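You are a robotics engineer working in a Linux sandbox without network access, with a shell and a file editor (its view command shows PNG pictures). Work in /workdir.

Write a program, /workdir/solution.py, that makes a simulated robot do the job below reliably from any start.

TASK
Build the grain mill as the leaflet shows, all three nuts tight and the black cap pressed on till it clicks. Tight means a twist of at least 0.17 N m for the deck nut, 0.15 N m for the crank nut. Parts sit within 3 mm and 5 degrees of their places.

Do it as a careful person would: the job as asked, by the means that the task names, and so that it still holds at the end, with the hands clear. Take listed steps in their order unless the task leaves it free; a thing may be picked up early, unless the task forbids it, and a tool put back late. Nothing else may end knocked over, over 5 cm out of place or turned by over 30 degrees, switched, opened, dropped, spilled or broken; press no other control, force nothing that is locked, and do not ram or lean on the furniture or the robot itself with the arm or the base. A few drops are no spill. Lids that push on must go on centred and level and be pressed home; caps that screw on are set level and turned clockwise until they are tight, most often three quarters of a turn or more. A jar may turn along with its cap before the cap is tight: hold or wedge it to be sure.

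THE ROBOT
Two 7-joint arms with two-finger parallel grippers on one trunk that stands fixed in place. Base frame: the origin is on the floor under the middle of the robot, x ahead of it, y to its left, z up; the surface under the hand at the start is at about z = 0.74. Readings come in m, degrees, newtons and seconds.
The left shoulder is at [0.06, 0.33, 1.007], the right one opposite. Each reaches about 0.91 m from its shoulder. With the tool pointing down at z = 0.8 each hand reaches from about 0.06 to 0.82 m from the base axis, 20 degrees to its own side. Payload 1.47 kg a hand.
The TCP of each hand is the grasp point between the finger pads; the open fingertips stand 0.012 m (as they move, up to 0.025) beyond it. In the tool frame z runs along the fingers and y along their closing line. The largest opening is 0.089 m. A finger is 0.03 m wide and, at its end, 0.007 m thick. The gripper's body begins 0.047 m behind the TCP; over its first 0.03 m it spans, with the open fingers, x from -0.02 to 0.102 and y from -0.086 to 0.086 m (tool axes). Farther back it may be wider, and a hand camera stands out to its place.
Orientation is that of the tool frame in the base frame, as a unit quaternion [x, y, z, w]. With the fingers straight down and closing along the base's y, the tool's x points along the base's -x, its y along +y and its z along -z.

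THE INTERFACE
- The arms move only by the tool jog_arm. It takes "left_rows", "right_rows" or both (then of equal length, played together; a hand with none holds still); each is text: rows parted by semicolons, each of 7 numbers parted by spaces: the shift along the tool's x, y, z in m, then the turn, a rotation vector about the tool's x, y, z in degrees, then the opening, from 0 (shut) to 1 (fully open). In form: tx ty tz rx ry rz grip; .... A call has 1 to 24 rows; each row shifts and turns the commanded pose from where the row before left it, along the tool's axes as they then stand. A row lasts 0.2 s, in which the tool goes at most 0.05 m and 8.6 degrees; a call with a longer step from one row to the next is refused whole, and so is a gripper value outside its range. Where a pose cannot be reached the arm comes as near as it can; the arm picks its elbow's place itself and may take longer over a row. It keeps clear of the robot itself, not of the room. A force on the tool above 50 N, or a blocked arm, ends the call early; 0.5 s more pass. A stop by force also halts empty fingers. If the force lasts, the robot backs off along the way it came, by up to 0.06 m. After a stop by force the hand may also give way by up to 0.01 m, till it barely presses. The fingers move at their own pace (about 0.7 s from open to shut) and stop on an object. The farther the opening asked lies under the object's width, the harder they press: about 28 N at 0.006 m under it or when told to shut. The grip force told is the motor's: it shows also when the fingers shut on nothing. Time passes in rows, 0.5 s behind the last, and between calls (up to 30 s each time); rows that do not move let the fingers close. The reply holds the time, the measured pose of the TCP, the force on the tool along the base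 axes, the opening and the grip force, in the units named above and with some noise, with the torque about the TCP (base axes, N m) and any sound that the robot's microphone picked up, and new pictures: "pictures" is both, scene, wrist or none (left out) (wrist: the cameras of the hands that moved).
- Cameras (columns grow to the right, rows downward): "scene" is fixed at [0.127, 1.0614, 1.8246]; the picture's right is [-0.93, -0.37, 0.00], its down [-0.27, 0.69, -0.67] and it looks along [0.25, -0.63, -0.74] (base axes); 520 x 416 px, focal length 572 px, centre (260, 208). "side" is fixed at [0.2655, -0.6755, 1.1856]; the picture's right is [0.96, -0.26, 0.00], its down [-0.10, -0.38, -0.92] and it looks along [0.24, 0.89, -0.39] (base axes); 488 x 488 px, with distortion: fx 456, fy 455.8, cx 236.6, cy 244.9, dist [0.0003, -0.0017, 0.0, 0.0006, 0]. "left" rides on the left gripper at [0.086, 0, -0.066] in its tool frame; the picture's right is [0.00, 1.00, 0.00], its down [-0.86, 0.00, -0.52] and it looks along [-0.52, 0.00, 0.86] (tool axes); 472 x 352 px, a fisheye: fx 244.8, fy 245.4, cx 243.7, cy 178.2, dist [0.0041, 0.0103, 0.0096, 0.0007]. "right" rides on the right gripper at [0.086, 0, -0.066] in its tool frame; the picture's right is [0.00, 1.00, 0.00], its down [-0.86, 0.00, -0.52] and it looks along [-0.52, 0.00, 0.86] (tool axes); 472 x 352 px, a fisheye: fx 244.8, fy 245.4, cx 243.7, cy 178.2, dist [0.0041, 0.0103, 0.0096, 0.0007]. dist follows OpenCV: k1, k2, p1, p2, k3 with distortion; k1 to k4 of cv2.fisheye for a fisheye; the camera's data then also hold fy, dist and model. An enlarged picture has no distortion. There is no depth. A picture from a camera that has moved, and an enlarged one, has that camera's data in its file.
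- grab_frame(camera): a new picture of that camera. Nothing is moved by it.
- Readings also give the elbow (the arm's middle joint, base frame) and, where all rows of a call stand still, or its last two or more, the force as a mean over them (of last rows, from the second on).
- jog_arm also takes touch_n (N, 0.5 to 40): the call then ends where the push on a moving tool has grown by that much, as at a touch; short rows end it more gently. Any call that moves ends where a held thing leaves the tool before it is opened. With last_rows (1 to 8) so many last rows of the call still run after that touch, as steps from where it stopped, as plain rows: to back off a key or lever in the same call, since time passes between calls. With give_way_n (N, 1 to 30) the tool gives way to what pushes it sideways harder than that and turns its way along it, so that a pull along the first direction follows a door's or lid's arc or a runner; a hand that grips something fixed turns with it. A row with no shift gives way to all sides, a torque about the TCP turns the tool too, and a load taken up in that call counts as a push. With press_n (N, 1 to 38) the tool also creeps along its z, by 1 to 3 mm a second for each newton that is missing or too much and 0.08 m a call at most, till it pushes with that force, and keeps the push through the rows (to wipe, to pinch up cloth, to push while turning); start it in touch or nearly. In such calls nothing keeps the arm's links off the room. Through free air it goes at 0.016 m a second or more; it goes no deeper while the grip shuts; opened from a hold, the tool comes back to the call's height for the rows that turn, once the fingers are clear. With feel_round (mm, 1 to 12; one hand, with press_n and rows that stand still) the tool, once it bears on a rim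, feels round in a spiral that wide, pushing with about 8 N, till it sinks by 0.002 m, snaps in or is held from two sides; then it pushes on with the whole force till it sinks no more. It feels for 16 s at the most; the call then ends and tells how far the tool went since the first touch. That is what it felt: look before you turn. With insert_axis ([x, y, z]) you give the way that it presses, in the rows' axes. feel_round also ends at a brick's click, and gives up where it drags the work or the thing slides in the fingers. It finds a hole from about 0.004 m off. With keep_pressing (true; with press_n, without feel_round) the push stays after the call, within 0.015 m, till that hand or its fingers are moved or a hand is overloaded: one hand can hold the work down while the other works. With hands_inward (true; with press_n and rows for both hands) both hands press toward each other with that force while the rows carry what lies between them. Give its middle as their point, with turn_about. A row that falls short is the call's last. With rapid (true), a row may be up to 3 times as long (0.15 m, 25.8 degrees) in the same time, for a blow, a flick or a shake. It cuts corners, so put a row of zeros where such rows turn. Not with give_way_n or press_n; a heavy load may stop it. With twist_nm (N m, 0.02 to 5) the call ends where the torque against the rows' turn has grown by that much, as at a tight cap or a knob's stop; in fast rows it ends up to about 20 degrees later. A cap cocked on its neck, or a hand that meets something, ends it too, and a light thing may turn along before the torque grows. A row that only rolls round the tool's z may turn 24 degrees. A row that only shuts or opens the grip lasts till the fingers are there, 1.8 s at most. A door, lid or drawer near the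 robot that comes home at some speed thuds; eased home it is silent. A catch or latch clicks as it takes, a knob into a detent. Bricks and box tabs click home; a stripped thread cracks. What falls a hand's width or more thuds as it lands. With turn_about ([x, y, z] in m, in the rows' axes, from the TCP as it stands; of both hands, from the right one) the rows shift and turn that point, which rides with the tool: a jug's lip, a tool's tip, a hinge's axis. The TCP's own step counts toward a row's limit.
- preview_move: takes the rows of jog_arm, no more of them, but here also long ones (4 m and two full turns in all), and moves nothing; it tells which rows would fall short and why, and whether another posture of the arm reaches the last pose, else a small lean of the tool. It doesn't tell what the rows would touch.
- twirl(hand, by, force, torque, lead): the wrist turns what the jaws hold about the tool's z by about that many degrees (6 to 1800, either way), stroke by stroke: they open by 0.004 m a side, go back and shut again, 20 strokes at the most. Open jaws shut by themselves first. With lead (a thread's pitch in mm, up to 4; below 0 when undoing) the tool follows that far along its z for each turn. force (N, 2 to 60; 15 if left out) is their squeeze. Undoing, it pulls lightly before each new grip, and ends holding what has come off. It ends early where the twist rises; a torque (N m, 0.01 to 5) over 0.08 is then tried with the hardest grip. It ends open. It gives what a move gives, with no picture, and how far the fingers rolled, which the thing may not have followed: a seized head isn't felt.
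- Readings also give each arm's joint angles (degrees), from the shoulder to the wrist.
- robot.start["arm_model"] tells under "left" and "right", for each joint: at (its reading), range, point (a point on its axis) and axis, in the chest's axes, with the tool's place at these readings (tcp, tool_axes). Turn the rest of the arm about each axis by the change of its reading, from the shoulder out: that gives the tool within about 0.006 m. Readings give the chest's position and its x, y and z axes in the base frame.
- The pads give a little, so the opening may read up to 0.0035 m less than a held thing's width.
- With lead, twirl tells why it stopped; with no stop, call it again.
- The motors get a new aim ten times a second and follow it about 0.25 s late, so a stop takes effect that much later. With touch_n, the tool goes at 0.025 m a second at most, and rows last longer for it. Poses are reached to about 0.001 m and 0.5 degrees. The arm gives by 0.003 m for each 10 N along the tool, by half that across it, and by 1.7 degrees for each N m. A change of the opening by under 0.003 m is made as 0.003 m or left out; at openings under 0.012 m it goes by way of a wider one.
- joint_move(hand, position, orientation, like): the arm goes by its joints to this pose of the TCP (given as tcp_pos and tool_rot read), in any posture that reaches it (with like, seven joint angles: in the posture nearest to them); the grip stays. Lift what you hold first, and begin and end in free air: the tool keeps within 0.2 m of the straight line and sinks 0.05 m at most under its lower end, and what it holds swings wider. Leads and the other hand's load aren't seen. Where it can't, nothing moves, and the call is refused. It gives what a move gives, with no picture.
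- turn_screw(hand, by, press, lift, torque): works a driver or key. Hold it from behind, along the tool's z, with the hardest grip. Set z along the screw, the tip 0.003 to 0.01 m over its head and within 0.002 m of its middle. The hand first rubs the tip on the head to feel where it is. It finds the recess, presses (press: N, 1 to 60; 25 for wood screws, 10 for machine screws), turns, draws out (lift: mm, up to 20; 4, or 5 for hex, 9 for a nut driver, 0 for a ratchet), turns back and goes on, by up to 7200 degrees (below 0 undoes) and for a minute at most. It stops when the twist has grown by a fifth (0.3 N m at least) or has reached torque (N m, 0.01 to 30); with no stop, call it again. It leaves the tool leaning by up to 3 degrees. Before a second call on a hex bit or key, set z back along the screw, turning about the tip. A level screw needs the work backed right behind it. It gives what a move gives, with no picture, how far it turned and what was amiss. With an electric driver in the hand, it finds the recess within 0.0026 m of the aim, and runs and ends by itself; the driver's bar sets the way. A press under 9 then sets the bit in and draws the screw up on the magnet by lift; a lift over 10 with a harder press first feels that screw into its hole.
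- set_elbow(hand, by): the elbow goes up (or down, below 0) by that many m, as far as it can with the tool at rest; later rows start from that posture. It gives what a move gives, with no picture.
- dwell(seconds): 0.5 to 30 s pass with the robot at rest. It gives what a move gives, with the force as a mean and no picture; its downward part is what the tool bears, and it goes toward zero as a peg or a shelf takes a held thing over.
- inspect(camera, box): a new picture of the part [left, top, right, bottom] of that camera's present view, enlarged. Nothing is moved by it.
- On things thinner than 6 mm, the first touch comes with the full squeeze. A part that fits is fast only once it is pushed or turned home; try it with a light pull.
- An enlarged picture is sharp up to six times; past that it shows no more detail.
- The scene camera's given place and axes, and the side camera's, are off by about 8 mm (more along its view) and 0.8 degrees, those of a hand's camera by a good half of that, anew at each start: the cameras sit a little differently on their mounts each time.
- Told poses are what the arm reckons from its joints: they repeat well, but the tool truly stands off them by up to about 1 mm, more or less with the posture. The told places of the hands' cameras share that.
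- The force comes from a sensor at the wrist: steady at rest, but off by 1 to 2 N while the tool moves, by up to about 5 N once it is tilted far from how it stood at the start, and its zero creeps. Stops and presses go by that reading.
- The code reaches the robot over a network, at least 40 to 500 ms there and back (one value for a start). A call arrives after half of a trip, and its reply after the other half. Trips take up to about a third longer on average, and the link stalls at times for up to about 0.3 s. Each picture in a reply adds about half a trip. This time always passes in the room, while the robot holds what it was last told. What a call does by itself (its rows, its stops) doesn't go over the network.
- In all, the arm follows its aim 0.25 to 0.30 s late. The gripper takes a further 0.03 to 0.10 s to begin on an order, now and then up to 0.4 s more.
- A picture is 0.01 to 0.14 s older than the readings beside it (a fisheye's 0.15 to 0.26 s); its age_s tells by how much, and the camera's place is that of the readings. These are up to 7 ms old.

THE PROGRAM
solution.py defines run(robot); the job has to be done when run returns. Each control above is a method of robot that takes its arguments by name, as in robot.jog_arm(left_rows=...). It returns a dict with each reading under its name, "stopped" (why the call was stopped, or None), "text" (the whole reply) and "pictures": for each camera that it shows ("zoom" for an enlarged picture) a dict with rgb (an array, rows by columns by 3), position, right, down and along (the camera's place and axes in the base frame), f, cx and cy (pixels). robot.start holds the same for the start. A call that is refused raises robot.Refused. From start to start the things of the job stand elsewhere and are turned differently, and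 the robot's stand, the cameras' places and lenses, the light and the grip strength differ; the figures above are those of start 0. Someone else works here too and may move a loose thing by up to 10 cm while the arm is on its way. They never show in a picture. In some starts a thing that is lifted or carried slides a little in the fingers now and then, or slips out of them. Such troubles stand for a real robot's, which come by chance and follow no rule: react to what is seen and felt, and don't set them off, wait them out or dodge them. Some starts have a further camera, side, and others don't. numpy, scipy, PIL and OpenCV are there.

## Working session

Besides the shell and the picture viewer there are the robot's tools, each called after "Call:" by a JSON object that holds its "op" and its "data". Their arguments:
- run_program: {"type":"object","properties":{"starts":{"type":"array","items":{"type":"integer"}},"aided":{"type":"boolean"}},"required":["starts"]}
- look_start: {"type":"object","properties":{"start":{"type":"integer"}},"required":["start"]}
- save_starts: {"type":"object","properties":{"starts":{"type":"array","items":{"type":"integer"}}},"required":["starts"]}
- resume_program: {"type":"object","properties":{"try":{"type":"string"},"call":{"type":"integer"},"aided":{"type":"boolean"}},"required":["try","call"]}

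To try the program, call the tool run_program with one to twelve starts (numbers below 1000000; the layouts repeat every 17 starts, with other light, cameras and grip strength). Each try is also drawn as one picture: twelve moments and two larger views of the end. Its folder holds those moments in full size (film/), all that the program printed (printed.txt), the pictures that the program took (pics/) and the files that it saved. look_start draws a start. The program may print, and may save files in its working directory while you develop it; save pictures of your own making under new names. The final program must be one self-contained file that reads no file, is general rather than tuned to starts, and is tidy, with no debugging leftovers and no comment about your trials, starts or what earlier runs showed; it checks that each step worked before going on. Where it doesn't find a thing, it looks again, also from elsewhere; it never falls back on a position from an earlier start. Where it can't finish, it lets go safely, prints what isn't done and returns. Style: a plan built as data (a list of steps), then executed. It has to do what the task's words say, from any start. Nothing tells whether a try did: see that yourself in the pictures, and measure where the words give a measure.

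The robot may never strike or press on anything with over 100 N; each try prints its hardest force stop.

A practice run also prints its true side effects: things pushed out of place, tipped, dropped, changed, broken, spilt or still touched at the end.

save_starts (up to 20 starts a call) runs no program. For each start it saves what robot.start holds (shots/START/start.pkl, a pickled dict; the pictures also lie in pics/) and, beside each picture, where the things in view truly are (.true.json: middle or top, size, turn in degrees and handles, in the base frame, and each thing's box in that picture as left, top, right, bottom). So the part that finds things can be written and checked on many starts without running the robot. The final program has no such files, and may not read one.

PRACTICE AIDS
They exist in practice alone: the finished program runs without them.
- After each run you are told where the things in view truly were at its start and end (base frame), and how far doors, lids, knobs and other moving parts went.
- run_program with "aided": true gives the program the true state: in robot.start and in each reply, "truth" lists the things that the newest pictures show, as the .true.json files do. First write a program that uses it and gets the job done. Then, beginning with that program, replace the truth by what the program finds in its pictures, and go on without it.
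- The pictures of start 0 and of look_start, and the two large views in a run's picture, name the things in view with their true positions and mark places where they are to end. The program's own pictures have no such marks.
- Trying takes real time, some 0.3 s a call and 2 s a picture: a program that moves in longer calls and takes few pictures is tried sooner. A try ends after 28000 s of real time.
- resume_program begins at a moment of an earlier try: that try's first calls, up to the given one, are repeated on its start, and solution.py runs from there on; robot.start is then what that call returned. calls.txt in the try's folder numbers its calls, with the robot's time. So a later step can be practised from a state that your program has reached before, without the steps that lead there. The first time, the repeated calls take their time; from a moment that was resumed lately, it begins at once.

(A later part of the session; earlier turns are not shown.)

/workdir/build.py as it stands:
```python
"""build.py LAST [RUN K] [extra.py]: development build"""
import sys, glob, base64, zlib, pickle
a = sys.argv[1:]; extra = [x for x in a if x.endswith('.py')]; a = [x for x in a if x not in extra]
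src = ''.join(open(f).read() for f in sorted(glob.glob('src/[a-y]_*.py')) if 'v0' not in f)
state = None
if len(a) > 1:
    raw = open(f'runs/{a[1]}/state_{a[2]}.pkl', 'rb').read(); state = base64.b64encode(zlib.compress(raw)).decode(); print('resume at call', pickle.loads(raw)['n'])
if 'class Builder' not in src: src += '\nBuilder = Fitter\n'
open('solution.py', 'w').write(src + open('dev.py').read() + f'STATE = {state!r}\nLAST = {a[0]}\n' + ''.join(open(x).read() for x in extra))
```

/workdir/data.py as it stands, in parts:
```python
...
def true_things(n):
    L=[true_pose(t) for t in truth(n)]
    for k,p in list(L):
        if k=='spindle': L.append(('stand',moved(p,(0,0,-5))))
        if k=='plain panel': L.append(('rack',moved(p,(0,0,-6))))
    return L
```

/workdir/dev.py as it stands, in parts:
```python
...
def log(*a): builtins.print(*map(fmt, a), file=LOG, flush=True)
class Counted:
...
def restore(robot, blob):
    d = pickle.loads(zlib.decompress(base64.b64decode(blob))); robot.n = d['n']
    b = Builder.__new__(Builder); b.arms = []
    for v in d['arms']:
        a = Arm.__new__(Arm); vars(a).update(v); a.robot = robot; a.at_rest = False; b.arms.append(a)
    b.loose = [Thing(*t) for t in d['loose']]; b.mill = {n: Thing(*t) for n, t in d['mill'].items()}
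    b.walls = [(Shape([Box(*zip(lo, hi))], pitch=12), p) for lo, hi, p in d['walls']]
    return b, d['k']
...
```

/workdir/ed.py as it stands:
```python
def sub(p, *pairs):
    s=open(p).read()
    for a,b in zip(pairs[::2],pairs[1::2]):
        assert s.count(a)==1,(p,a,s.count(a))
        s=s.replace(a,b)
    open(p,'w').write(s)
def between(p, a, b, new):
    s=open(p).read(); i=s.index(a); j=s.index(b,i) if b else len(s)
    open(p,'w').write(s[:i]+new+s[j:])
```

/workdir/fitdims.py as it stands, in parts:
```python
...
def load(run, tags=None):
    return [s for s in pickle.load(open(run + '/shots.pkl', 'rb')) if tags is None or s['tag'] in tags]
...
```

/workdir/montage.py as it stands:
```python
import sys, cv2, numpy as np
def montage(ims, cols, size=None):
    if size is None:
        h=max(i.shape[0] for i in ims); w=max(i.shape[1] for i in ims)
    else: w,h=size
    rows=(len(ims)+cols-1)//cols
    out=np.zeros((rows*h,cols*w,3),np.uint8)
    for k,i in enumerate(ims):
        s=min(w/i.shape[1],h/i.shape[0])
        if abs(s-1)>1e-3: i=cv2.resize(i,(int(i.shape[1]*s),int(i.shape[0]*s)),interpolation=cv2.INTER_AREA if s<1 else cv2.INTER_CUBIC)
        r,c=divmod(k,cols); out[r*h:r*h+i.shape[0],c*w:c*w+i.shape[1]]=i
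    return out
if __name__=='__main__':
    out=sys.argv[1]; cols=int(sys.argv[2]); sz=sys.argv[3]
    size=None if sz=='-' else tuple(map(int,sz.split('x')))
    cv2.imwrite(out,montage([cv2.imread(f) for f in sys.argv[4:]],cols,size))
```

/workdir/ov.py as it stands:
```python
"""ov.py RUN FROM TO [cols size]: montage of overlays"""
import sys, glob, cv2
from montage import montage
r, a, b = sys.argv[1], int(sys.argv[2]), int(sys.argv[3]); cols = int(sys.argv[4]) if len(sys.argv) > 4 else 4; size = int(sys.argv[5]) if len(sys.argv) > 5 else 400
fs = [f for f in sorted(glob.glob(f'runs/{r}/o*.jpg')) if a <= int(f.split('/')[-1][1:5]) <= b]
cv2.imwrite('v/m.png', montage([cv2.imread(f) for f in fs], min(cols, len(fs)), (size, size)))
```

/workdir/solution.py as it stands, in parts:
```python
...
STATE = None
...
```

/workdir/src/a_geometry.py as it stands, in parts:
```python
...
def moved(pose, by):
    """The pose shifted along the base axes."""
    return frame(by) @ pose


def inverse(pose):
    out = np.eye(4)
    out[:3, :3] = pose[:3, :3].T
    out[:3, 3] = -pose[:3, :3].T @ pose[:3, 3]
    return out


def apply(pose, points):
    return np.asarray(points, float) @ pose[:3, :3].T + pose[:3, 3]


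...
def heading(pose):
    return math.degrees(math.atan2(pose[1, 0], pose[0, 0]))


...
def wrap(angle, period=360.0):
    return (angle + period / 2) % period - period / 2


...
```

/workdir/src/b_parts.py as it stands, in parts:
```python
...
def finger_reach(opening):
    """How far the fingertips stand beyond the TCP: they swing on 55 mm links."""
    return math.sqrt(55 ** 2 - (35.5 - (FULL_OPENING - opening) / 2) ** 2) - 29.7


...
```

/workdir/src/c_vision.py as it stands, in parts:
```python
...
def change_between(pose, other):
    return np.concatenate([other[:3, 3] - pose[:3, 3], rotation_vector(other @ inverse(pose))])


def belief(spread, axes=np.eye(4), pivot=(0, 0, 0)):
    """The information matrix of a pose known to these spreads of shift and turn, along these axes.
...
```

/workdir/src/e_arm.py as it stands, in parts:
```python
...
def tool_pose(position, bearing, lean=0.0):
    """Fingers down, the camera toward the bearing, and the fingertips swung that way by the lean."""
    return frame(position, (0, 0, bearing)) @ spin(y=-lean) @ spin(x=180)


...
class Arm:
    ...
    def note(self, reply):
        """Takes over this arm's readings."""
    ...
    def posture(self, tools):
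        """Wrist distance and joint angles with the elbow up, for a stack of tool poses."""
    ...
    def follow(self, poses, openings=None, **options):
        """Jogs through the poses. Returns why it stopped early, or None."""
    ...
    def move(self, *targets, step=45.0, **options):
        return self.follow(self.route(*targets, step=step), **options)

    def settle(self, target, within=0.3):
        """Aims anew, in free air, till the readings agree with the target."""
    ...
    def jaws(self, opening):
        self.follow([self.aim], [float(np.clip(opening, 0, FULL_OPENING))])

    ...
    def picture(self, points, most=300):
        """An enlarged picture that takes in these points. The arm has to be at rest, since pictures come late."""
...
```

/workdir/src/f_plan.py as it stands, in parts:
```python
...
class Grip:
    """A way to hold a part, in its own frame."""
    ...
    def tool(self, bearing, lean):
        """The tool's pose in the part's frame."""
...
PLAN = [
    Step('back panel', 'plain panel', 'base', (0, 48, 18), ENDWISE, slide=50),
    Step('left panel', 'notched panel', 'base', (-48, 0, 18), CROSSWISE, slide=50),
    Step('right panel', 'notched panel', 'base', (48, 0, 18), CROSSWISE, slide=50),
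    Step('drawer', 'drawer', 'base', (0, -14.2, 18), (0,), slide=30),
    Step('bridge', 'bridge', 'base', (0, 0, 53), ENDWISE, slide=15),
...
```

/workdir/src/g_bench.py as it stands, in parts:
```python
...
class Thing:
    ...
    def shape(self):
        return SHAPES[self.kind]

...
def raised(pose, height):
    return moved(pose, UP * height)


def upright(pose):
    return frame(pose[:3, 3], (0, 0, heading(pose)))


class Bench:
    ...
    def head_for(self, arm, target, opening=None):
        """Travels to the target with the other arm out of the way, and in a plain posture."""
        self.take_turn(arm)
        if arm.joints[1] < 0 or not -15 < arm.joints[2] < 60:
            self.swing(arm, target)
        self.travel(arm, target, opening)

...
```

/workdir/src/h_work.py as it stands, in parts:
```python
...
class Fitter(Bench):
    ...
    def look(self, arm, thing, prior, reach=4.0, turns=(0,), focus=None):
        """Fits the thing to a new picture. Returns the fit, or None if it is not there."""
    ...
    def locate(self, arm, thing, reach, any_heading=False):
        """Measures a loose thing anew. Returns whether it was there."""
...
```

```bash
cd /workdir && grep -v crept runs/019_start0/log.txt | cut -c1-150 | grep -E "STEP|lower|\*|choose|#3[5-9]" | head -90; echo; grep -E "STEP|lower|choose" runs/019_start1/log.txt | cut -c1-150
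```

```text
STEP 0 back panel #53 cpu 20
  choose left w 7.80 lean 0 bearing 77 -> -87 slide 0 0.1s
  #69 look l plain panel* sup 0.69 len 307 d [0.5 -0.4 -0.2 -0.1 0.2 0.3]
  #76 look l plain panel* sup 0.66 len 304 d [-0.0 -0.4 0.2 -0.2 -0.0 0.2]
  #81 lower to -3.00 at [0.2 -0.0 1.2] F [0.3 -0.2 0.8] True
STEP 1 left panel #87 cpu 22
  choose left w 7.80 lean 0 bearing 77 -> 3 slide 0 0.1s
  #103 look l notched panel* sup 0.70 len 325 d [0.2 -0.2 -0.1 0.0 0.3 0.5]
  #109 look l notched panel* sup 0.67 len 325 d [-0.1 0.1 1.1 -0.0 0.9 -0.1]
  #114 lower to -3.00 at [0.1 -0.1 30.3] F [1.3 -0.6 -0.5] True
  #116 lower to -3.00 at [-0.0 0.0 2.3] F [1.1 -0.1 0.3] True
  #122 lower to -3.00 at [1.4 0.4 2.2] F [1.2 -3.0 0.8] True
  #128 lower to -3.00 at [1.0 0.4 2.1] F [0.4 -1.9 0.0] True
  #134 lower to -3.00 at [0.7 0.5 2.0] F [2.5 -2.9 -1.0] True
  #140 lower to -3.00 at [0.5 0.3 4.3] F [0.1 -1.3 0.0] True
  #144 lower to -3.00 at [1.1 -0.4 2.0] F [0.3 0.1 0.5] True
  #150 lower to -3.00 at [0.8 -0.1 2.1] F [0.5 -0.2 0.8] True
  #154 lower to -3.00 at [1.8 0.4 2.1] F [-0.2 -1.4 0.2] True
  #160 lower to -3.00 at [1.9 0.2 1.8] F [0.1 -1.1 -0.1] True
STEP 2 right panel #166 cpu 23
  choose left w 7.80 lean 10 bearing 77 -> 3 slide 0 0.1s
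  #182 look l notched panel* sup 0.69 len 336 d [-0.6 -0.5 -0.1 0.0 0.5 0.1]
  #188 look l notched panel* sup 0.68 len 334 d [0.4 0.2 0.4 0.1 -0.4 -0.1]
  #193 lower to -3.00 at [-0.2 -0.9 1.3] F [0.9 -0.1 1.0] True
STEP 3 drawer #199 cpu 24
  choose left w 7.70 lean 0 bearing -90 -> -87 slide 0 0.1s
  #212 look l drawer* sup 0.63 len 1099 d [-0.4 0.0 0.1 -0.0 0.0 0.1]
  #218 look l drawer* sup 0.63 len 1077 d [0.2 0.1 -0.1 0.0 -0.1 -0.0]
  #223 lower to -3.00 at [0.9 -0.7 -0.2] F [0.8 -0.2 0.5] True
STEP 4 bridge #229 cpu 26
  choose left w 22 lean 0 bearing 53 -> -87 slide 0 0.1s
  #245 look l bridge* sup 0.61 len 435 d [0.4 -0.3 -0.3 0.0 0.0 0.4]
  #252 look l bridge* sup 0.57 len 428 d [0.2 -0.1 0.0 -0.5 -0.4 -0.3]
  #257 lower to -3.00 at [-0.3 -0.1 34.6] F [0.5 -0.2 -0.3] True
  #263 lower to -3.00 at [0.3 0.3 36.4] F [0.5 -0.5 -0.9] True
  #269 lower to -3.00 at [0.2 1.1 0.9] F [0.4 -0.8 -0.4] True
STEP 5 spindle #275 cpu 28
  choose left w 7.80 lean 0 bearing 0 -> 3 slide 0 0.1s
  choose left w 7.80 lean 0 bearing 16 -> 3 slide 0 0.1s
  #291 look l spindle* sup 0.65 len 462 d [-0.8 -0.2 -1.6 0.4 -0.5 -0.9]
  #298 look l spindle* sup 0.61 len 462 d [0.2 0.1 -0.0 0.1 -0.1 -0.7]
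  #300 lower to -3.00 at [-0.1 0.0 -1.1] F [0.4 -0.4 0.6] True
STEP 6 gap ring #306 cpu 30
  choose right w 21 lean 30 bearing 90 -> 78 slide 6 3.5s
  #325 look r gap ring* sup 0.68 len 193 d [0.4 0.5 0.1 0.3 0.8 0.3]
  #332 look r gap ring* sup 0.65 len 194 d [-0.1 0.1 0.1 0.4 0.7 0.0]
  #337 lower to 6.00 at [-0.6 0.7 12.8] F [-1.3 -0.5 0.5] True
  #343 lower to 6.00 at [1.1 0.4 6.6] F [-1.5 -0.7 1.0] False
STEP 7 cone burr #349 cpu 35
  choose left w 32 lean 0 bearing -76 -> -11 slide 18 1.0s
  #355 look l cone burr sup 0.70 len 268 d [-0.2 -0.6 0.4 -0.0 -0.0 16.0]
  choose left w 32 lean 0 bearing -60 -> -11 slide 18 1.0s
  #358 look l cone burr sup 0.69 len 237 d [-0.1 0.0 0.0 -0.0 -0.0 -0.4]
  #364 jaws 22.0 -> 29.9 F [-0.4 -0.4 0.0] joints [32, 50, 30, 84, -28, 54, 10] [54, 45, 0, 85, 0, 50, -6]
  #368 look l cone burr* sup 0.15 len 171 d [1.5 -2.9 -1.7 -3.3 -2.2 0.2]

STEP 0 back panel #54 cpu 19
  choose left w 7.80 lean 0 bearing -80 -> -4 slide 0 0.1s
  #77 lower to -3.00 at [-0.8 -0.8 0.6] F [-0.9 -0.7 0.7] True
STEP 1 left panel #83 cpu 20
  choose left w 7.80 lean 0 bearing -80 -> -94 slide 0 0.1s
  #110 lower to -3.00 at [-0.2 -0.4 1.2] F [-0.4 0.2 0.6] True
STEP 2 right panel #116 cpu 21
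  choose left w 7.80 lean 20 bearing -80 -> -94 slide 0 0.1s
  #143 lower to -3.00 at [0.4 -0.3 0.8] F [-0.6 0.5 0.8] True
STEP 3 drawer #149 cpu 23
  choose left w 7.70 lean 10 bearing -11 -> -4 slide 0 0.1s
  #176 lower to -3.00 at [1.1 0.9 0.2] F [0.0 0.1 0.2] True
STEP 4 bridge #182 cpu 24
  choose left w 22 lean 0 bearing -43 -> -4 slide 0 0.1s
  #209 lower to -3.00 at [-0.5 -0.2 1.1] F [-0.3 0.1 0.2] True
STEP 5 spindle #215 cpu 26
  choose right w 7.80 lean 10 bearing -0 -> -4 slide 0 0.1s
  choose right w 7.80 lean 10 bearing 16 -> -4 slide 0 0.1s
  #245 lower to -3.00 at [0.1 -0.6 -3.1] F [-1.2 -0.2 -0.9] False
STEP 6 gap ring #251 cpu 28
  choose left w 21 lean 40 bearing 30 -> 26 slide 0 4.5s
  #282 lower to -3.00 at [-0.4 -0.2 -0.5] F [-0.3 0.4 0.7] True
STEP 7 cone burr #288 cpu 34
  choose right w 32 lean 0 bearing 8 -> 43 slide 18 1.2s
  choose right w 32 lean 0 bearing 7 -> 28 slide 18 1.1s
```

```bash
cd /workdir && python ov.py 019_start0 355 370 3 450; tail -12 runs/019_start0/log.txt | cut -c1-200 | head -5;  tail -8 runs/019_start0/calls.txt
```

```text
  File "solution.py", line 1403, in fit_part
    choice = self.fetch(step)
  File "solution.py", line 1306, in fetch
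    self.grasp(thing, choice, rise)
    ~~~~~~~~~~^^^^^^^^^^^^^^^^^^^^^
361 494.4 s jog_arm
362 495.4 s jog_arm
363 497.0 s jog_arm
364 498.5 s jog_arm
365 500.1 s jog_arm
366 501.5 s jog_arm
367 502.6 s dwell
368 502.6 s inspect
```

View /workdir/v/m.png

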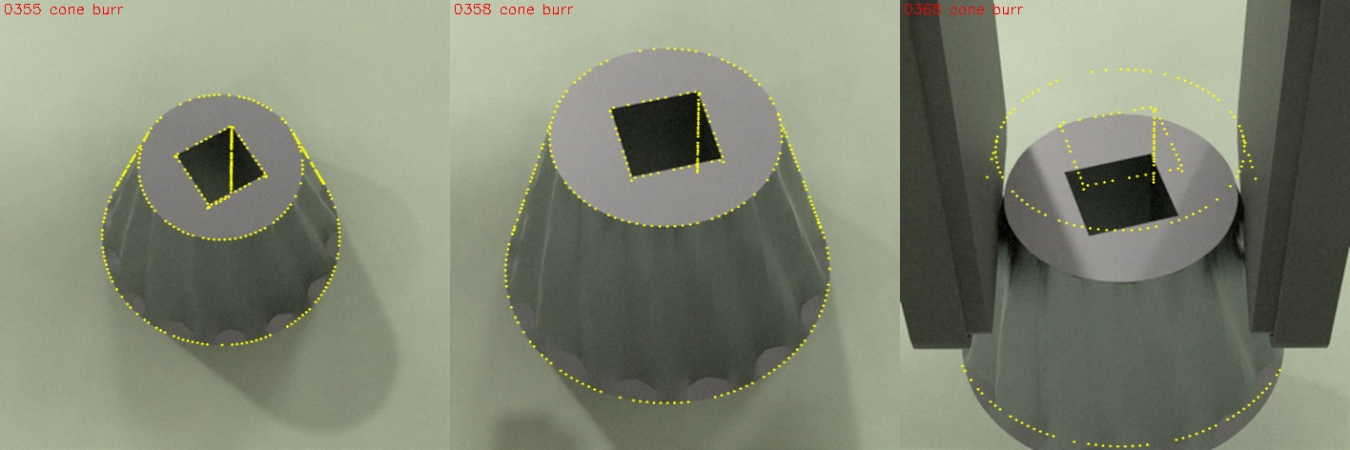

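```bash
cd /workdir && cat > /tmp/x1.py <<'E'

def run(robot):
    robot = Counted(robot)
    bench, first = restore(robot, STATE)
    step = PLAN[7]; thing = [t for t in bench.loose if t.kind == 'cone burr'][0]
    arm = bench.arms[1]
    for low, ask, lean in ((1, 0, 0), (1, 31, 0), (8, 26, 0), (14, 0, 0), (1, 0, 30)):
        w = 35 - 0.614 * low
        grip = Grip(w, low)
        hold = grip.tool(20 - heading(thing.pose), lean)
        bench.head_for(arm, raised(thing.pose @ hold, 30), 47)
        bench.locate(arm, thing, 8, True)
        take = thing.pose @ hold
        arm.move(raised(take, 30)); arm.settle(raised(take, 30)); arm.move(raised(arm.aim, -30), step=10, touch_n=5)
        log('TRY', low, ask, lean, 'z err', arm.pose[2, 3] - take[2, 3])
        arm.jaws(ask)
        ws = []
        for i in range(2): arm.note(robot.dwell(seconds=1)); ws.append(arm.width)
        log('  on table', np.array(ws), arm.force, arm.reply['right_gripper_force'], 'z err', arm.pose[2, 3] - take[2, 3])
        arm.move(raised(arm.aim, 15), step=5); ws = [arm.width]
        for i in range(6): arm.note(robot.dwell(seconds=2)); ws.append(arm.width)
        log('  lifted', np.array(ws), arm.force, arm.reply['right_gripper_force'])
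        v = arm.picture(apply(raised(thing.pose, 10), thing.shape.corners)); cv2.imwrite('o%04d_cone.jpg' % robot.n, v.rgb[::-1, ::-1, ::-1])
        arm.move(raised(arm.aim, -16), step=3, touch_n=3); log('  down at', arm.pose[2, 3] - take[2, 3])
        arm.jaws(47); arm.move(raised(arm.aim, 30))
E
python build.py 0 019_start0 7 /tmp/x1.py
```

```text
resume at call 349
```

Call:
{"op": "resume_program", "data": {"try": "019_start0", "call": 349}}

```text
start 0: the program ran to its end; ended at 656 s after 120 calls; force stops 0; side effects: none; picture: runs/020_start0/film.png
truly, at the start (base frame, m): mill base middle [0.616, 0.151, 0.798], turned -87.0 degrees; notched side panel middle [0.671, 0.506, 0.783], turned -103.0 degrees; plain back panel middle [0.706, 0.497, 0.783], turned -103.0 degrees; notched side panel middle [0.741, 0.489, 0.783], turned -103.0 degrees; meal drawer middle [0.607, 0.352, 0.776], turned -90.0 degrees; spindle bridge middle [0.431, 0.245, 0.75], turned 53.0 degrees; square spindle middle [0.666, 0.027, 0.806], turned -73.0 degrees; gap ring middle [0.563, -0.106, 0.743], turned 7.0 degrees; cone burr middle [0.431, -0.184, 0.75], turned 45.0 degrees; bearing sleeve middle [0.658, -0.203, 0.765], turned -119.0 degrees; mill deck middle [0.482, 0.528, 0.754], turned 148.0 degrees; ring burr middle [0.575, 0.008, 0.753], turned 25.0 degrees; copper hopper middle [0.702, -0.088, 0.762], turned -90.0 degrees; mill crank middle [0.558, -0.166, 0.766], turned 24.0 degrees; crank grip middle [0.462, -0.007, 0.755], turned -6.0 degrees; deck nut middle [0.506, 0.171, 0.746], turned -40.0 degrees
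truly, at the end (base frame, m): mill base middle [0.616, 0.151, 0.798], turned -87.0 degrees; notched side panel middle [0.615, 0.199, 0.795], turned -177.0 degrees; plain back panel middle [0.664, 0.154, 0.795], turned 92.0 degrees; notched side panel middle [0.619, 0.102, 0.795], turned -177.0 degrees; meal drawer middle [0.602, 0.149, 0.794], turned -87.0 degrees; spindle bridge middle [0.617, 0.151, 0.803], turned -87.0 degrees; square spindle middle [0.617, 0.151, 0.857], turned -86.0 degrees; gap ring middle [0.617, 0.151, 0.82], turned -4.0 degrees; cone burr middle [0.439, -0.181, 0.75], turned 44.0 degrees; bearing sleeve middle [0.658, -0.203, 0.765], turned -119.0 degrees; mill deck middle [0.482, 0.528, 0.754], turned 148.0 degrees; ring burr middle [0.575, 0.008, 0.753], turned 25.0 degrees; copper hopper middle [0.702, -0.088, 0.762], turned -90.0 degrees; mill crank middle [0.558, -0.166, 0.766], turned 24.0 degrees; crank grip middle [0.462, -0.007, 0.755], turned -6.0 degrees; deck nut middle [0.506, 0.171, 0.746], turned -40.0 degrees
```

```bash
cd /workdir && grep -v crept runs/020_start0/log.txt | cut -c1-140
```

```text
  #352 look r cone burr sup 0.71 len 236 d [-0.1 -0.4 0.8 0.0 -0.0 15.7]
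TRY 1 0 0 z err 0.81
  #359 jaws 0.0 -> 31.3 F [-0.5 -0.6 2.8] joints [17, 10, 4, 144, -2, 26, -13] [21, 10, 0, 144, 0, 26, -14]
  on table [31.3 31.3] [-0.7 -0.8 2.9] 27.70 z err 1.81
  lifted [26.5 26.5 26.5 26.5 26.5 26.5 26.5] [-0.5 -0.5 -0.5] 27.70
  down at 8.81
  #372 jaws 47.0 -> 46.2 F [-0.3 -0.4 0.1] joints [17, 8, 4, 144, -2, 28, -13] [22, 8, 0, 144, 0, 28, -14]
  #376 look r cone burr sup 0.68 len 235 d [-0.0 0.1 -0.3 0.0 -0.0 -8.6]
TRY 1 31 0 z err -0.48
   #383 jog_arm stopped in row 1 (right hand): the held thing left the tool; the commanded pose is now the measured one
  #383 jaws 31.0 -> 32.0 F [-0.8 -0.2 1.6] joints [18, 10, 4, 144, -2, 26, 11] [21, 10, 0, 144, 0, 26, 10]
  on table [32.0 32.0] [-0.5 -0.1 0.3] 16.70 z err -0.88
  lifted [32.0 32.0 32.0 32.0 32.0 32.0 32.0] [-0.4 -0.3 -0.6] 16.10
  down at -0.88
  #396 jaws 47.0 -> 46.9 F [-0.2 -0.2 0.4] joints [18, 10, 4, 144, -2, 26, 11] [21, 10, 0, 144, 0, 26, 10]
  #400 look r cone burr sup 0.69 len 237 d [1.1 0.1 -0.1 0.0 -0.0 4.9]
TRY 8 26 0 z err -0.50
  #407 jaws 26.0 -> 28.9 F [-0.4 -0.1 0.5] joints [17, 9, 4, 144, -2, 27, -2] [21, 9, 0, 144, 0, 27, -3]
  on table [28.9 28.9] [-0.6 -0.1 0.5] 18.30 z err -0.50
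   #410 jog_arm stopped in row 3 (right hand): the held thing left the tool; the commanded pose is now the measured one
  lifted [25.2 25.5 25.5 25.5 25.5 25.5 25.5] [-0.6 0.0 0.1] 0.00
  down at 4.30
  #420 jaws 47.0 -> 46.2 F [-0.6 -0.3 0.6] joints [17, 8, 5, 144, -2, 28, -2] [21, 8, 0, 144, 0, 28, -3]
  #424 look r cone burr sup 0.69 len 241 d [-3.3 -1.3 0.3 -0.0 -0.0 9.5]
TRY 14 0 0 z err -0.52
  #431 jaws 0.0 -> 24.5 F [-1.4 -0.3 2.7] joints [16, 7, 5, 144, -1, 28, -7] [21, 7, 0, 144, 0, 28, -8]
  on table [24.5 24.5] [-1.2 -0.3 2.8] 27.90 z err 0.18
  lifted [22.4 22.4 22.4 22.4 22.4 22.4 22.4] [-0.5 -0.3 -0.7] 27.60
  down at 2.78
  #444 jaws 47.0 -> 46.2 F [-0.3 -0.1 0.4] joints [16, 7, 5, 144, -1, 29, -7] [21, 7, 0, 144, 0, 29, -8]
  #448 look r cone burr sup 0.71 len 285 d [-0.0 -0.8 -0.1 -0.0 -0.0 8.3]
TRY 1 0 30 z err 0.75
  #455 jaws 0.0 -> 31.3 F [-1.3 0.1 0.7] joints [16, 12, -2, 165, -19, -27, 4] [18, 10, 0, 141, 98, 6, -107]
  on table [31.3 31.3] [-1.3 0.3 0.8] 27.40 z err 0.85
   #458 jog_arm stopped in row 3 (right hand): the held thing left the tool; the commanded pose is now the measured one
  lifted [0.0 0.0 0.0 0.0 0.0 0.0 0.0] [-1.2 -0.4 1.0] 22.80
  down at 17.45
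  #468 jaws 47.0 -> 47.3 F [-1.0 -0.2 0.5] joints [13, 7, -1, 165, -23, -22, 7] [18, 8, 0, 140, 67, 6, -76]
```

```bash
cd /workdir && cat > /tmp/x1.py <<'E'

def run(robot):
    global log
    robot = Counted(robot)
    bench, first = restore(robot, STATE)
    thing = [t for t in bench.loose if t.kind == 'cone burr'][0]
    arm = bench.arms[1]
    _log = log; log = lambda *a: None
    trials = [(low, sq, b) for low in (-1, 6, 13) for sq in (2, 40) for b in (0, 11, 22, 34, 45)]
    for n, (low, sq, b) in enumerate(trials):
        w = 32.5 - 0.58 * max(low, 0)
        grip = Grip(w, low)
        def hold(): return grip.tool(b + 90 * round((20 - heading(thing.pose) - b) / 90), 0)
        if n == 0: bench.head_for(arm, raised(thing.pose @ hold(), 30), 47)
        if not bench.locate(arm, thing, 10, True): _log('lost'); break
        thing.pose = upright(thing.pose); thing.pose[2, 3] = 740
        take = thing.pose @ hold(); h0 = heading(thing.pose)
        arm.move(raised(take, 10), raised(take, 10)); 
        arm.follow([arm.aim] * 2, [w + 5] * 2)
        arm.move(raised(arm.aim, -10), step=5, touch_n=3)
        z0 = arm.pose[2, 3] - take[2, 3] + low
        arm.jaws(max(w - sq, 0)); w0, f0, g0 = arm.width, arm.force[2], arm.reply['right_gripper_force']; z1 = arm.pose[2, 3] - take[2, 3] + low
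        r = arm.move(raised(arm.aim, 12), step=4); w1 = arm.width
        arm.note(robot.dwell(seconds=3)); w2 = arm.width; g2 = arm.reply['right_gripper_force']
        arm.move(raised(arm.aim, -13), step=4, touch_n=3); z2 = arm.pose[2, 3] - take[2, 3] + low
        arm.jaws(47); arm.move(raised(arm.aim, 30))
        bench.locate(arm, thing, 10, True)
        _log('low', low, 'sq', sq, 'b', b, '| z %.1f %.1f %.1f' % (z0, z1, z2), 'w %.1f %.1f %.1f' % (w0, w1, w2), 'Fz %.1f grip %.0f %.0f' % (f0, g0, g2), 'turned %.0f' % wrap(heading(thing.pose) - h0, 90), 'LEFT' if r else '')
E
python build.py 0 019_start0 7 /tmp/x1.py
```

```text
resume at call 349
```

Call:
{"op": "resume_program", "data": {"try": "019_start0", "call": 349}}

```text
start 0: the program ran to its end; ended at 936 s after 362 calls; force stops 0; side effects: none; picture: runs/021_start0/film.png
truly, at the start (base frame, m): mill base middle [0.616, 0.151, 0.798], turned -87.0 degrees; notched side panel middle [0.671, 0.506, 0.783], turned -103.0 degrees; plain back panel middle [0.706, 0.497, 0.783], turned -103.0 degrees; notched side panel middle [0.741, 0.489, 0.783], turned -103.0 degrees; meal drawer middle [0.607, 0.352, 0.776], turned -90.0 degrees; spindle bridge middle [0.431, 0.245, 0.75], turned 53.0 degrees; square spindle middle [0.666, 0.027, 0.806], turned -73.0 degrees; gap ring middle [0.563, -0.106, 0.743], turned 7.0 degrees; cone burr middle [0.431, -0.184, 0.75], turned 45.0 degrees; bearing sleeve middle [0.658, -0.203, 0.765], turned -119.0 degrees; mill deck middle [0.482, 0.528, 0.754], turned 148.0 degrees; ring burr middle [0.575, 0.008, 0.753], turned 25.0 degrees; copper hopper middle [0.702, -0.088, 0.762], turned -90.0 degrees; mill crank middle [0.558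, -0.166, 0.766], turned 24.0 degrees; crank grip middle [0.462, -0.007, 0.755], turned -6.0 degrees; deck nut middle [0.506, 0.171, 0.746], turned -40.0 degrees
truly, at the end (base frame, m): mill base middle [0.616, 0.151, 0.798], turned -87.0 degrees; notched side panel middle [0.615, 0.199, 0.795], turned -177.0 degrees; plain back panel middle [0.664, 0.154, 0.795], turned 92.0 degrees; notched side panel middle [0.619, 0.102, 0.795], turned -177.0 degrees; meal drawer middle [0.602, 0.149, 0.794], turned -87.0 degrees; spindle bridge middle [0.617, 0.151, 0.803], turned -87.0 degrees; square spindle middle [0.617, 0.151, 0.857], turned -86.0 degrees; gap ring middle [0.617, 0.151, 0.82], turned -4.0 degrees; cone burr middle [0.428, -0.175, 0.75], turned 46.0 degrees; bearing sleeve middle [0.658, -0.203, 0.765], turned -119.0 degrees; mill deck middle [0.482, 0.528, 0.754], turned 148.0 degrees; ring burr middle [0.575, 0.008, 0.753], turned 25.0 degrees; copper hopper middle [0.702, -0.088, 0.762], turned -90.0 degrees; mill crank middle [0.558, -0.166, 0.766], turned 24.0 degrees; crank grip middle [0.462, -0.007, 0.755], turned -6.0 degrees; deck nut middle [0.506, 0.171, 0.746], turned -40.0 degrees
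```

```bash
cd /workdir && grep -v crept runs/021_start0/log.txt | cut -c1-140
```

```text
low -1 sq 2 b 0 | z -0.5 -0.0 0.2 w 32.3 32.3 32.3 Fz 0.4 grip 18 18 turned -0 
low -1 sq 2 b 11 | z -0.3 0.1 6.4 w 33.7 28.9 28.9 Fz 0.4 grip 18 7 turned 11 
low -1 sq 2 b 22 | z -0.3 0.2 2.0 w 33.3 37.1 29.9 Fz 3.0 grip 17 0 turned -8 LEFT
low -1 sq 2 b 34 | z -0.4 0.2 2.9 w 32.6 30.3 30.3 Fz 3.2 grip 18 0 turned 4 LEFT
low -1 sq 2 b 45 | z -0.6 -0.2 1.4 w 33.7 32.6 32.6 Fz 0.2 grip 19 16 turned -0 
low -1 sq 40 b 0 | z -0.5 0.4 10.6 w 32.3 26.5 26.5 Fz 2.6 grip 28 28 turned -1 
low -1 sq 40 b 11 | z -0.7 -0.3 10.9 w 33.7 25.8 25.8 Fz 3.0 grip 28 28 turned 11 
low -1 sq 40 b 22 | z -0.3 0.2 11.2 w 33.3 25.8 25.8 Fz 2.3 grip 28 28 turned -7 
low -1 sq 40 b 34 | z -0.6 1.1 11.0 w 32.0 25.8 25.8 Fz 3.0 grip 28 28 turned 5 
low -1 sq 40 b 45 | z -0.4 -0.1 11.5 w 33.7 27.2 27.2 Fz 3.5 grip 28 28 turned -0 
low 6 sq 2 b 0 | z 5.0 5.1 6.5 w 29.6 28.6 28.6 Fz 0.3 grip 18 16 turned -1 
low 6 sq 2 b 11 | z 5.9 6.0 12.6 w 29.6 25.2 25.2 Fz 0.4 grip 18 20 turned 10 LEFT
low 6 sq 2 b 22 | z 6.1 6.0 9.3 w 29.6 26.9 26.9 Fz 0.4 grip 18 0 turned -32 LEFT
low 6 sq 2 b 34 | z 5.6 6.6 10.4 w 28.9 28.9 25.8 Fz 2.4 grip 17 0 turned 4 LEFT
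low 6 sq 2 b 45 | z 5.5 5.8 6.9 w 29.9 29.6 29.2 Fz 0.1 grip 18 16 turned -0 
low 6 sq 40 b 0 | z 5.6 5.6 10.2 w 29.2 26.5 26.5 Fz 0.3 grip 28 28 turned -0 
low 6 sq 40 b 11 | z 6.1 6.6 11.5 w 29.2 25.5 25.5 Fz 1.4 grip 28 29 turned 10 
low 6 sq 40 b 22 | z 6.5 7.4 10.7 w 28.6 25.8 25.8 Fz 2.8 grip 28 28 turned -8 
low 6 sq 40 b 34 | z 6.1 7.3 10.9 w 27.9 25.8 25.8 Fz 2.6 grip 28 28 turned 5 
low 6 sq 40 b 45 | z 6.1 6.3 19.0 w 29.6 21.1 21.1 Fz 0.7 grip 28 28 turned -13 
low 13 sq 2 b 0 | z 12.4 12.2 12.6 w 25.2 25.2 25.2 Fz 0.6 grip 18 19 turned -1 
low 13 sq 2 b 11 | z 12.7 12.8 17.4 w 25.5 22.1 22.1 Fz 0.2 grip 18 10 turned 10 LEFT
low 13 sq 2 b 22 | z 12.9 12.9 15.2 w 25.5 22.8 22.8 Fz 0.4 grip 18 0 turned -8 LEFT
low 13 sq 2 b 34 | z 13.0 14.3 14.6 w 24.1 23.5 23.5 Fz 2.6 grip 16 27 turned 4 
low 13 sq 2 b 45 | z 12.7 12.9 15.0 w 25.5 24.5 24.5 Fz 0.5 grip 18 16 turned 0 
low 13 sq 40 b 0 | z 12.5 12.3 12.6 w 25.2 25.2 25.2 Fz 0.4 grip 28 28 turned -1 
low 13 sq 40 b 11 | z 12.4 12.7 16.2 w 25.5 22.8 22.8 Fz 1.1 grip 28 28 turned 10 
low 13 sq 40 b 22 | z 12.9 13.9 15.6 w 24.8 23.1 23.1 Fz 2.4 grip 28 28 turned -7 
low 13 sq 40 b 34 | z 12.8 13.9 14.0 w 24.5 24.1 24.1 Fz 2.8 grip 28 28 turned 4 
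low 13 sq 40 b 45 | z 13.1 13.0 19.9 w 25.5 0.0 0.0 Fz 0.6 grip 28 20 turned 1 LEFT
```

```bash
cd /workdir && cat > /tmp/x1.py <<'E'

def run(robot):
    global log
    robot = Counted(robot)
    bench, first = restore(robot, STATE)
    thing = [t for t in bench.loose if t.kind == 'cone burr'][0]
    arm = bench.arms[1]
    _log = log; log = lambda *a: None
    trials = [(0, 0, 9, 0), (0, 0, 9, 0), (0, 0, 12, 0), (0, 0, 9, 30), (8, 0, 9, 0), (8, -8, 9, 0), (15, 0, 9, 0), (15, -8, 9, 0), (15, -14, 9, 0), (15, -14, 12, 0), (30, -8, 9, 0), (30, -14, 9, 0), (30, -14, 12, 0)]
    for n, (lean, tx, low, b) in enumerate(trials):
        w = 32.5 - 0.58 * max(low, 0)
        def hold():
            tool = tool_pose((0, 0, 0), b + 90 * round((-60 - heading(thing.pose) - b) / 90), lean)
            return moved(tool, np.array([0, 0, low]) - apply(tool, (tx, 0, finger_reach(w))))
        if n == 0: bench.head_for(arm, raised(thing.pose @ hold(), 30), 47)
        if not bench.locate(arm, thing, 10, True): _log('lost'); break
        thing.pose = upright(thing.pose); thing.pose[2, 3] = 740
        take = thing.pose @ hold(); h0 = heading(thing.pose)
        arm.move(raised(take, 20)); arm.settle(raised(take, 20))
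        arm.follow([arm.aim] * 2, [40] * 2)
        arm.move(raised(arm.aim, -20), step=5, touch_n=3)
        z0 = arm.pose[2, 3] - take[2, 3] + low
        arm.jaws(0); w0, f0 = arm.width, arm.force[2]
        arm.held, arm.in_hand = thing, inverse(arm.pose) @ thing.pose; ih = arm.in_hand
        up = raised(arm.aim, 12)
        r = arm.move(up, step=4); w1 = arm.width
        r = r or arm.move(moved(up, (90, 0, 0)), up, moved(up, (0, -90, 0)), up, raised(up, 45), up); w2 = arm.width
        try:
            fit = bench.look(arm, thing, belief((3, 3, 3, 8, 8, 8)), 5); d = change_between(arm.pose @ ih, fit.pose)
        except Exception: d = None
        arm.held = None
        arm.move(raised(arm.aim, -13), step=4, touch_n=3); z2 = arm.pose[2, 3] - take[2, 3] + low
        arm.jaws(47); arm.move(raised(arm.aim, 30))
        thing.pose = upright(thing.pose); thing.pose[2, 3] = 740
        _log('lean', lean, 'tx', tx, 'low', low, 'b', b, '| z %.1f %.1f' % (z0, z2), 'w %.1f %.1f %.1f' % (w0, w1, w2), 'Fz %.1f' % f0, d, r or '')
E
python build.py 0 019_start0 7 /tmp/x1.py
```

```text
resume at call 349
```

Call:
{"op": "resume_program", "data": {"try": "019_start0", "call": 349}}

```text
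start 0: the program ran to its end; ended at 709 s after 214 calls; force stops 0; side effects: none; picture: runs/022_start0/film.png
truly, at the start (base frame, m): mill base middle [0.616, 0.151, 0.798], turned -87.0 degrees; notched side panel middle [0.671, 0.506, 0.783], turned -103.0 degrees; plain back panel middle [0.706, 0.497, 0.783], turned -103.0 degrees; notched side panel middle [0.741, 0.489, 0.783], turned -103.0 degrees; meal drawer middle [0.607, 0.352, 0.776], turned -90.0 degrees; spindle bridge middle [0.431, 0.245, 0.75], turned 53.0 degrees; square spindle middle [0.666, 0.027, 0.806], turned -73.0 degrees; gap ring middle [0.563, -0.106, 0.743], turned 7.0 degrees; cone burr middle [0.431, -0.184, 0.75], turned 45.0 degrees; bearing sleeve middle [0.658, -0.203, 0.765], turned -119.0 degrees; mill deck middle [0.482, 0.528, 0.754], turned 148.0 degrees; ring burr middle [0.575, 0.008, 0.753], turned 25.0 degrees; copper hopper middle [0.702, -0.088, 0.762], turned -90.0 degrees; mill crank middle [0.558, -0.166, 0.766], turned 24.0 degrees; crank grip middle [0.462, -0.007, 0.755], turned -6.0 degrees; deck nut middle [0.506, 0.171, 0.746], turned -40.0 degrees
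truly, at the end (base frame, m): mill base middle [0.616, 0.151, 0.798], turned -87.0 degrees; notched side panel middle [0.615, 0.199, 0.795], turned -177.0 degrees; plain back panel middle [0.664, 0.154, 0.795], turned 92.0 degrees; notched side panel middle [0.619, 0.102, 0.795], turned -177.0 degrees; meal drawer middle [0.602, 0.149, 0.794], turned -87.0 degrees; spindle bridge middle [0.617, 0.151, 0.803], turned -87.0 degrees; square spindle middle [0.617, 0.151, 0.857], turned -86.0 degrees; gap ring middle [0.617, 0.151, 0.82], turned -4.0 degrees; cone burr middle [0.452, -0.187, 0.75], turned 48.0 degrees; bearing sleeve middle [0.658, -0.203, 0.765], turned -119.0 degrees; mill deck middle [0.482, 0.528, 0.754], turned 148.0 degrees; ring burr middle [0.575, 0.008, 0.753], turned 25.0 degrees; copper hopper middle [0.702, -0.088, 0.762], turned -90.0 degrees; mill crank middle [0.58, -0.161, 0.766], turned 30.0 degrees; crank grip middle [0.462, -0.007, 0.755], turned -6.0 degrees; deck nut middle [0.506, 0.171, 0.746], turned -40.0 degrees
```

```bash
cd /workdir && grep -v crept runs/022_start0/log.txt | cut -c1-170
```

```text
lean 0 tx 0 low 9 b 0 | z 8.7 10.5 w 27.2 26.5 26.5 Fz 0.8 [0.4 0.1 -0.7 -0.2 -0.2 -0.8] 
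lean 0 tx 0 low 9 b 0 | z 9.0 10.4 w 27.2 26.5 26.5 Fz 0.8 [-0.5 -0.3 -0.6 -0.2 -0.3 -0.5] 
lean 0 tx 0 low 12 b 0 | z 12.4 12.7 w 25.2 25.2 25.2 Fz 1.1 [0.3 -0.1 0.9 -0.2 -0.3 -0.3] 
lean 0 tx 0 low 9 b 30 | z 9.4 14.1 w 26.9 26.9 24.1 Fz 0.6 [0.0 -0.2 -3.7 0.5 0.1 -0.1] 
lean 8 tx 0 low 9 b 0 | z 9.4 13.5 w 27.2 24.5 24.5 Fz 0.1 [0.4 -0.0 -3.4 -0.5 -0.0 -0.7] 
lean 8 tx -8 low 9 b 0 | z 9.1 13.9 w 27.2 24.5 24.5 Fz 0.9 [-0.1 -0.5 -3.8 -0.4 -0.2 -1.1] 
lean 15 tx 0 low 9 b 0 | z 8.9 17.0 w 27.5 23.1 23.1 Fz 0.1 [0.8 0.2 -6.7 0.7 -0.7 0.7] 
lean 15 tx -8 low 9 b 0 | z 8.7 21.6 w 27.5 0.0 0.0 Fz 1.1 None stopped in row 3 (right hand): the held thing left the tool; the commanded pose is now the measured one
lean 15 tx -14 low 9 b 0 | z 9.0 9.0 w 27.2 27.2 27.2 Fz 0.1 [0.5 0.2 0.9 -0.2 -0.3 -0.5] 
lean 15 tx -14 low 12 b 0 | z 12.1 12.2 w 25.2 25.2 25.2 Fz 0.4 [-0.2 -0.6 0.7 -0.2 -0.3 -0.5] 
lean 30 tx -8 low 9 b 0 | z 9.3 21.0 w 26.5 0.0 0.0 Fz 3.8 None stopped in row 3 (right hand): the held thing left the tool; the commanded pose is now the measured one
lean 30 tx -14 low 9 b 0 | z 9.6 20.6 w 27.2 0.0 0.0 Fz 0.8 [0.8 -0.6 -6.8 13.6 -0.8 -0.1] stopped in row 3 (right hand): the held thing left the tool; the commanded pose
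lean 30 tx -14 low 12 b 0 | z 11.9 20.6 w 25.5 0.0 0.0 Fz 1.8 [0.5 -0.8 -5.2 10.6 -4.4 0.0] stopped in row 3 (right hand): the held thing left the tool; the commanded pos
```

```bash
cd /workdir && python - <<'E'
from ed import *
between('/tmp/x1.py',"    trials = [","    for n,","    trials = [(lean, tx, 6, 0) for lean in (5, 15, 25, 35) for tx in (-12, -14, -16, -18)] + [(15, -15, 6, b) for b in (5, 10, 15, 30)] + [(15, -15, low, 0) for low in (1, 3, 10, 14)]\n")
sub('/tmp/x1.py',"r = r or arm.move(moved(up, (90, 0, 0)), up, moved(up, (0, -90, 0)), up, raised(up, 45), up)","r = r or arm.move(raised(up, 45), up, raised(up, 45), up)",
"d, r or '')","d, 'LEFT' if r else '')")
E
python build.py 0 019_start0 7 /tmp/x1.py
```

```text
resume at call 349
```

Call:
{"op": "resume_program", "data": {"try": "019_start0", "call": 349}}

```text
start 0: the program ran to its end; ended at 643 s after 164 calls; force stops 0; side effects: none; picture: runs/023_start0/film.png
truly, at the start (base frame, m): mill base middle [0.616, 0.151, 0.798], turned -87.0 degrees; notched side panel middle [0.671, 0.506, 0.783], turned -103.0 degrees; plain back panel middle [0.706, 0.497, 0.783], turned -103.0 degrees; notched side panel middle [0.741, 0.489, 0.783], turned -103.0 degrees; meal drawer middle [0.607, 0.352, 0.776], turned -90.0 degrees; spindle bridge middle [0.431, 0.245, 0.75], turned 53.0 degrees; square spindle middle [0.666, 0.027, 0.806], turned -73.0 degrees; gap ring middle [0.563, -0.106, 0.743], turned 7.0 degrees; cone burr middle [0.431, -0.184, 0.75], turned 45.0 degrees; bearing sleeve middle [0.658, -0.203, 0.765], turned -119.0 degrees; mill deck middle [0.482, 0.528, 0.754], turned 148.0 degrees; ring burr middle [0.575, 0.008, 0.753], turned 25.0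 degrees; copper hopper middle [0.702, -0.088, 0.762], turned -90.0 degrees; mill crank middle [0.558, -0.166, 0.766], turned 24.0 degrees; crank grip middle [0.462, -0.007, 0.755], turned -6.0 degrees; deck nut middle [0.506, 0.171, 0.746], turned -40.0 degrees
truly, at the end (base frame, m): mill base middle [0.616, 0.151, 0.798], turned -87.0 degrees; notched side panel middle [0.615, 0.199, 0.795], turned -177.0 degrees; plain back panel middle [0.664, 0.154, 0.795], turned 92.0 degrees; notched side panel middle [0.619, 0.102, 0.795], turned -177.0 degrees; meal drawer middle [0.602, 0.149, 0.794], turned -87.0 degrees; spindle bridge middle [0.617, 0.151, 0.803], turned -87.0 degrees; square spindle middle [0.617, 0.151, 0.857], turned -86.0 degrees; gap ring middle [0.617, 0.151, 0.82], turned -4.0 degrees; cone burr middle [0.419, -0.19, 0.75], turned 55.0 degrees; bearing sleeve middle [0.658, -0.203, 0.765], turned -119.0 degrees; mill deck middle [0.482, 0.528, 0.754], turned 148.0 degrees; ring burr middle [0.575, 0.008, 0.753], turned 25.0 degrees; copper hopper middle [0.702, -0.088, 0.762], turned -90.0 degrees; mill crank middle [0.558, -0.166, 0.766], turned 24.0 degrees; crank grip middle [0.462, -0.007, 0.755], turned -6.0 degrees; deck nut middle [0.506, 0.171, 0.746], turned -40.0 degrees
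```

```bash
cd /workdir && grep -v crept runs/023_start0/log.txt | cut -c1-170
```

```text
lean 5 tx -12 low 6 b 0 | z 5.5 14.8 w 29.2 24.1 24.1 Fz 1.1 [0.2 -0.5 -8.0 0.1 -0.4 -0.6] 
lean 5 tx -14 low 6 b 0 | z 5.6 5.3 w 29.2 29.2 29.2 Fz 0.1 [-0.3 -0.4 0.7 -0.3 -0.2 -0.5] 
lean 5 tx -16 low 6 b 0 | z 6.3 25.9 w 28.6 21.8 0.0 Fz 0.7 [-1.6 3.1 5.2 2.0 1.2 -0.0] LEFT
lean 5 tx -18 low 6 b 0 | z 5.9 5.5 w 28.9 0.0 0.0 Fz 0.6 [-0.4 1.6 3.0 7.4 3.3 -0.0] LEFT
lean 15 tx -12 low 6 b 0 | z 6.3 18.7 w 29.2 22.1 22.1 Fz 0.7 [0.1 -0.1 -11.7 -0.5 -0.4 -0.6] 
lean 15 tx -14 low 6 b 0 | z 6.6 6.7 w 28.9 28.9 28.9 Fz 0.5 [0.3 -0.2 0.7 -0.2 -0.4 -0.4] 
lean 15 tx -16 low 6 b 0 | z 6.5 7.1 w 28.6 28.6 28.6 Fz 0.9 [0.0 -0.1 0.5 -0.7 0.1 -1.2] 
lean 15 tx -18 low 6 b 0 | z 5.8 23.4 w 28.6 21.8 0.0 Fz 0.7 [2.2 -0.1 3.9 11.4 -10.1 -0.2] LEFT
lean 25 tx -12 low 6 b 0 | z 6.2 21.0 w 29.6 0.0 0.0 Fz 0.9 [-2.4 4.2 -1.4 4.1 -0.0 0.0] LEFT
lean 25 tx -14 low 6 b 0 | z 5.8 20.6 w 29.2 22.1 0.0 Fz 1.1 None LEFT
lost
```

```bash
cd /workdir; cat > /tmp/t.py <<'E'
import sys; sys.path.insert(0,'/workdir')
from data import *
class R: start=pickle.load(open('shots/0/start.pkl','rb'))
A=[Arm(R,'left'),Arm(R,'right')]
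for n in range(17):
    T=dict(true_things(n)); b,c=T['base'],T['cone burr']
    def sp(p,z): return [int(a.posture(tool_pose((p[0,3],p[1,3],z),0,0))[0]) for a in A]
    print(n,'base',b[:2,3],int(heading(b)),'span hover',sp(b,740+183+11+24),'at shoulder',sp(b,740+160+11+24),'cone',c[:2,3],sp(c,790))
E
python /tmp/t.py
```

```text
0 base [616. 151.] -87 span hover [545, 688] at shoulder [537, 681] cone [ 431. -184.] [558, 324]
1 base [605. -32.] -4 span hover [611, 579] at shoulder [604, 572] cone [ 365. -241.] [572, 243]
2 base [609. -57.] -86 span hover [627, 572] at shoulder [620, 564] cone [ 377. -108.] [465, 312]
3 base [655. 133.] -94 span hover [585, 706] at shoulder [577, 700] cone [ 480. -255.] [644, 351]
4 base [588.  10.] 0 span hover [576, 586] at shoulder [568, 579] cone [456.  27.] [423, 458]
5 base [591.  39.] -91 span hover [565, 603] at shoulder [557, 596] cone [396. -41.] [425, 368]
6 base [608.  58.] -92 span hover [571, 627] at shoulder [563, 620] cone [535. 228.] [410, 657]
7 base [590.  62.] -5 span hover [554, 615] at shoulder [546, 608] cone [ 594. -264.] [723, 463]
8 base [599.  32.] -87 span hover [575, 606] at shoulder [567, 599] cone [ 395. -230.] [577, 275]
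9 base [625.  41.] -91 span hover [592, 631] at shoulder [585, 624] cone [ 536. -178.] [620, 424]
10 base [665.  -8.] -90 span hover [647, 640] at shoulder [641, 633] cone [592. 159.] [483, 647]
11 base [629. 124.] -179 span hover [564, 681] at shoulder [557, 674] cone [490. 193.] [376, 601]
12 base [621.  39.] -85 span hover [590, 627] at shoulder [582, 620] cone [ 428. -295.] [649, 295]
13 base [663. 154.] -89 span hover [586, 724] at shoulder [579, 718] cone [ 560. -121.] [598, 466]
14 base [621. 152.] -92 span hover [549, 692] at shoulder [541, 686] cone [430. 112.] [354, 501]
15 base [646.  96.] -90 span hover [589, 678] at shoulder [581, 671] cone [ 515. -163.] [595, 409]
16 base [620.   6.] -88 span hover [604, 610] at shoulder [597, 602] cone [ 535. -256.] [678, 405]
```

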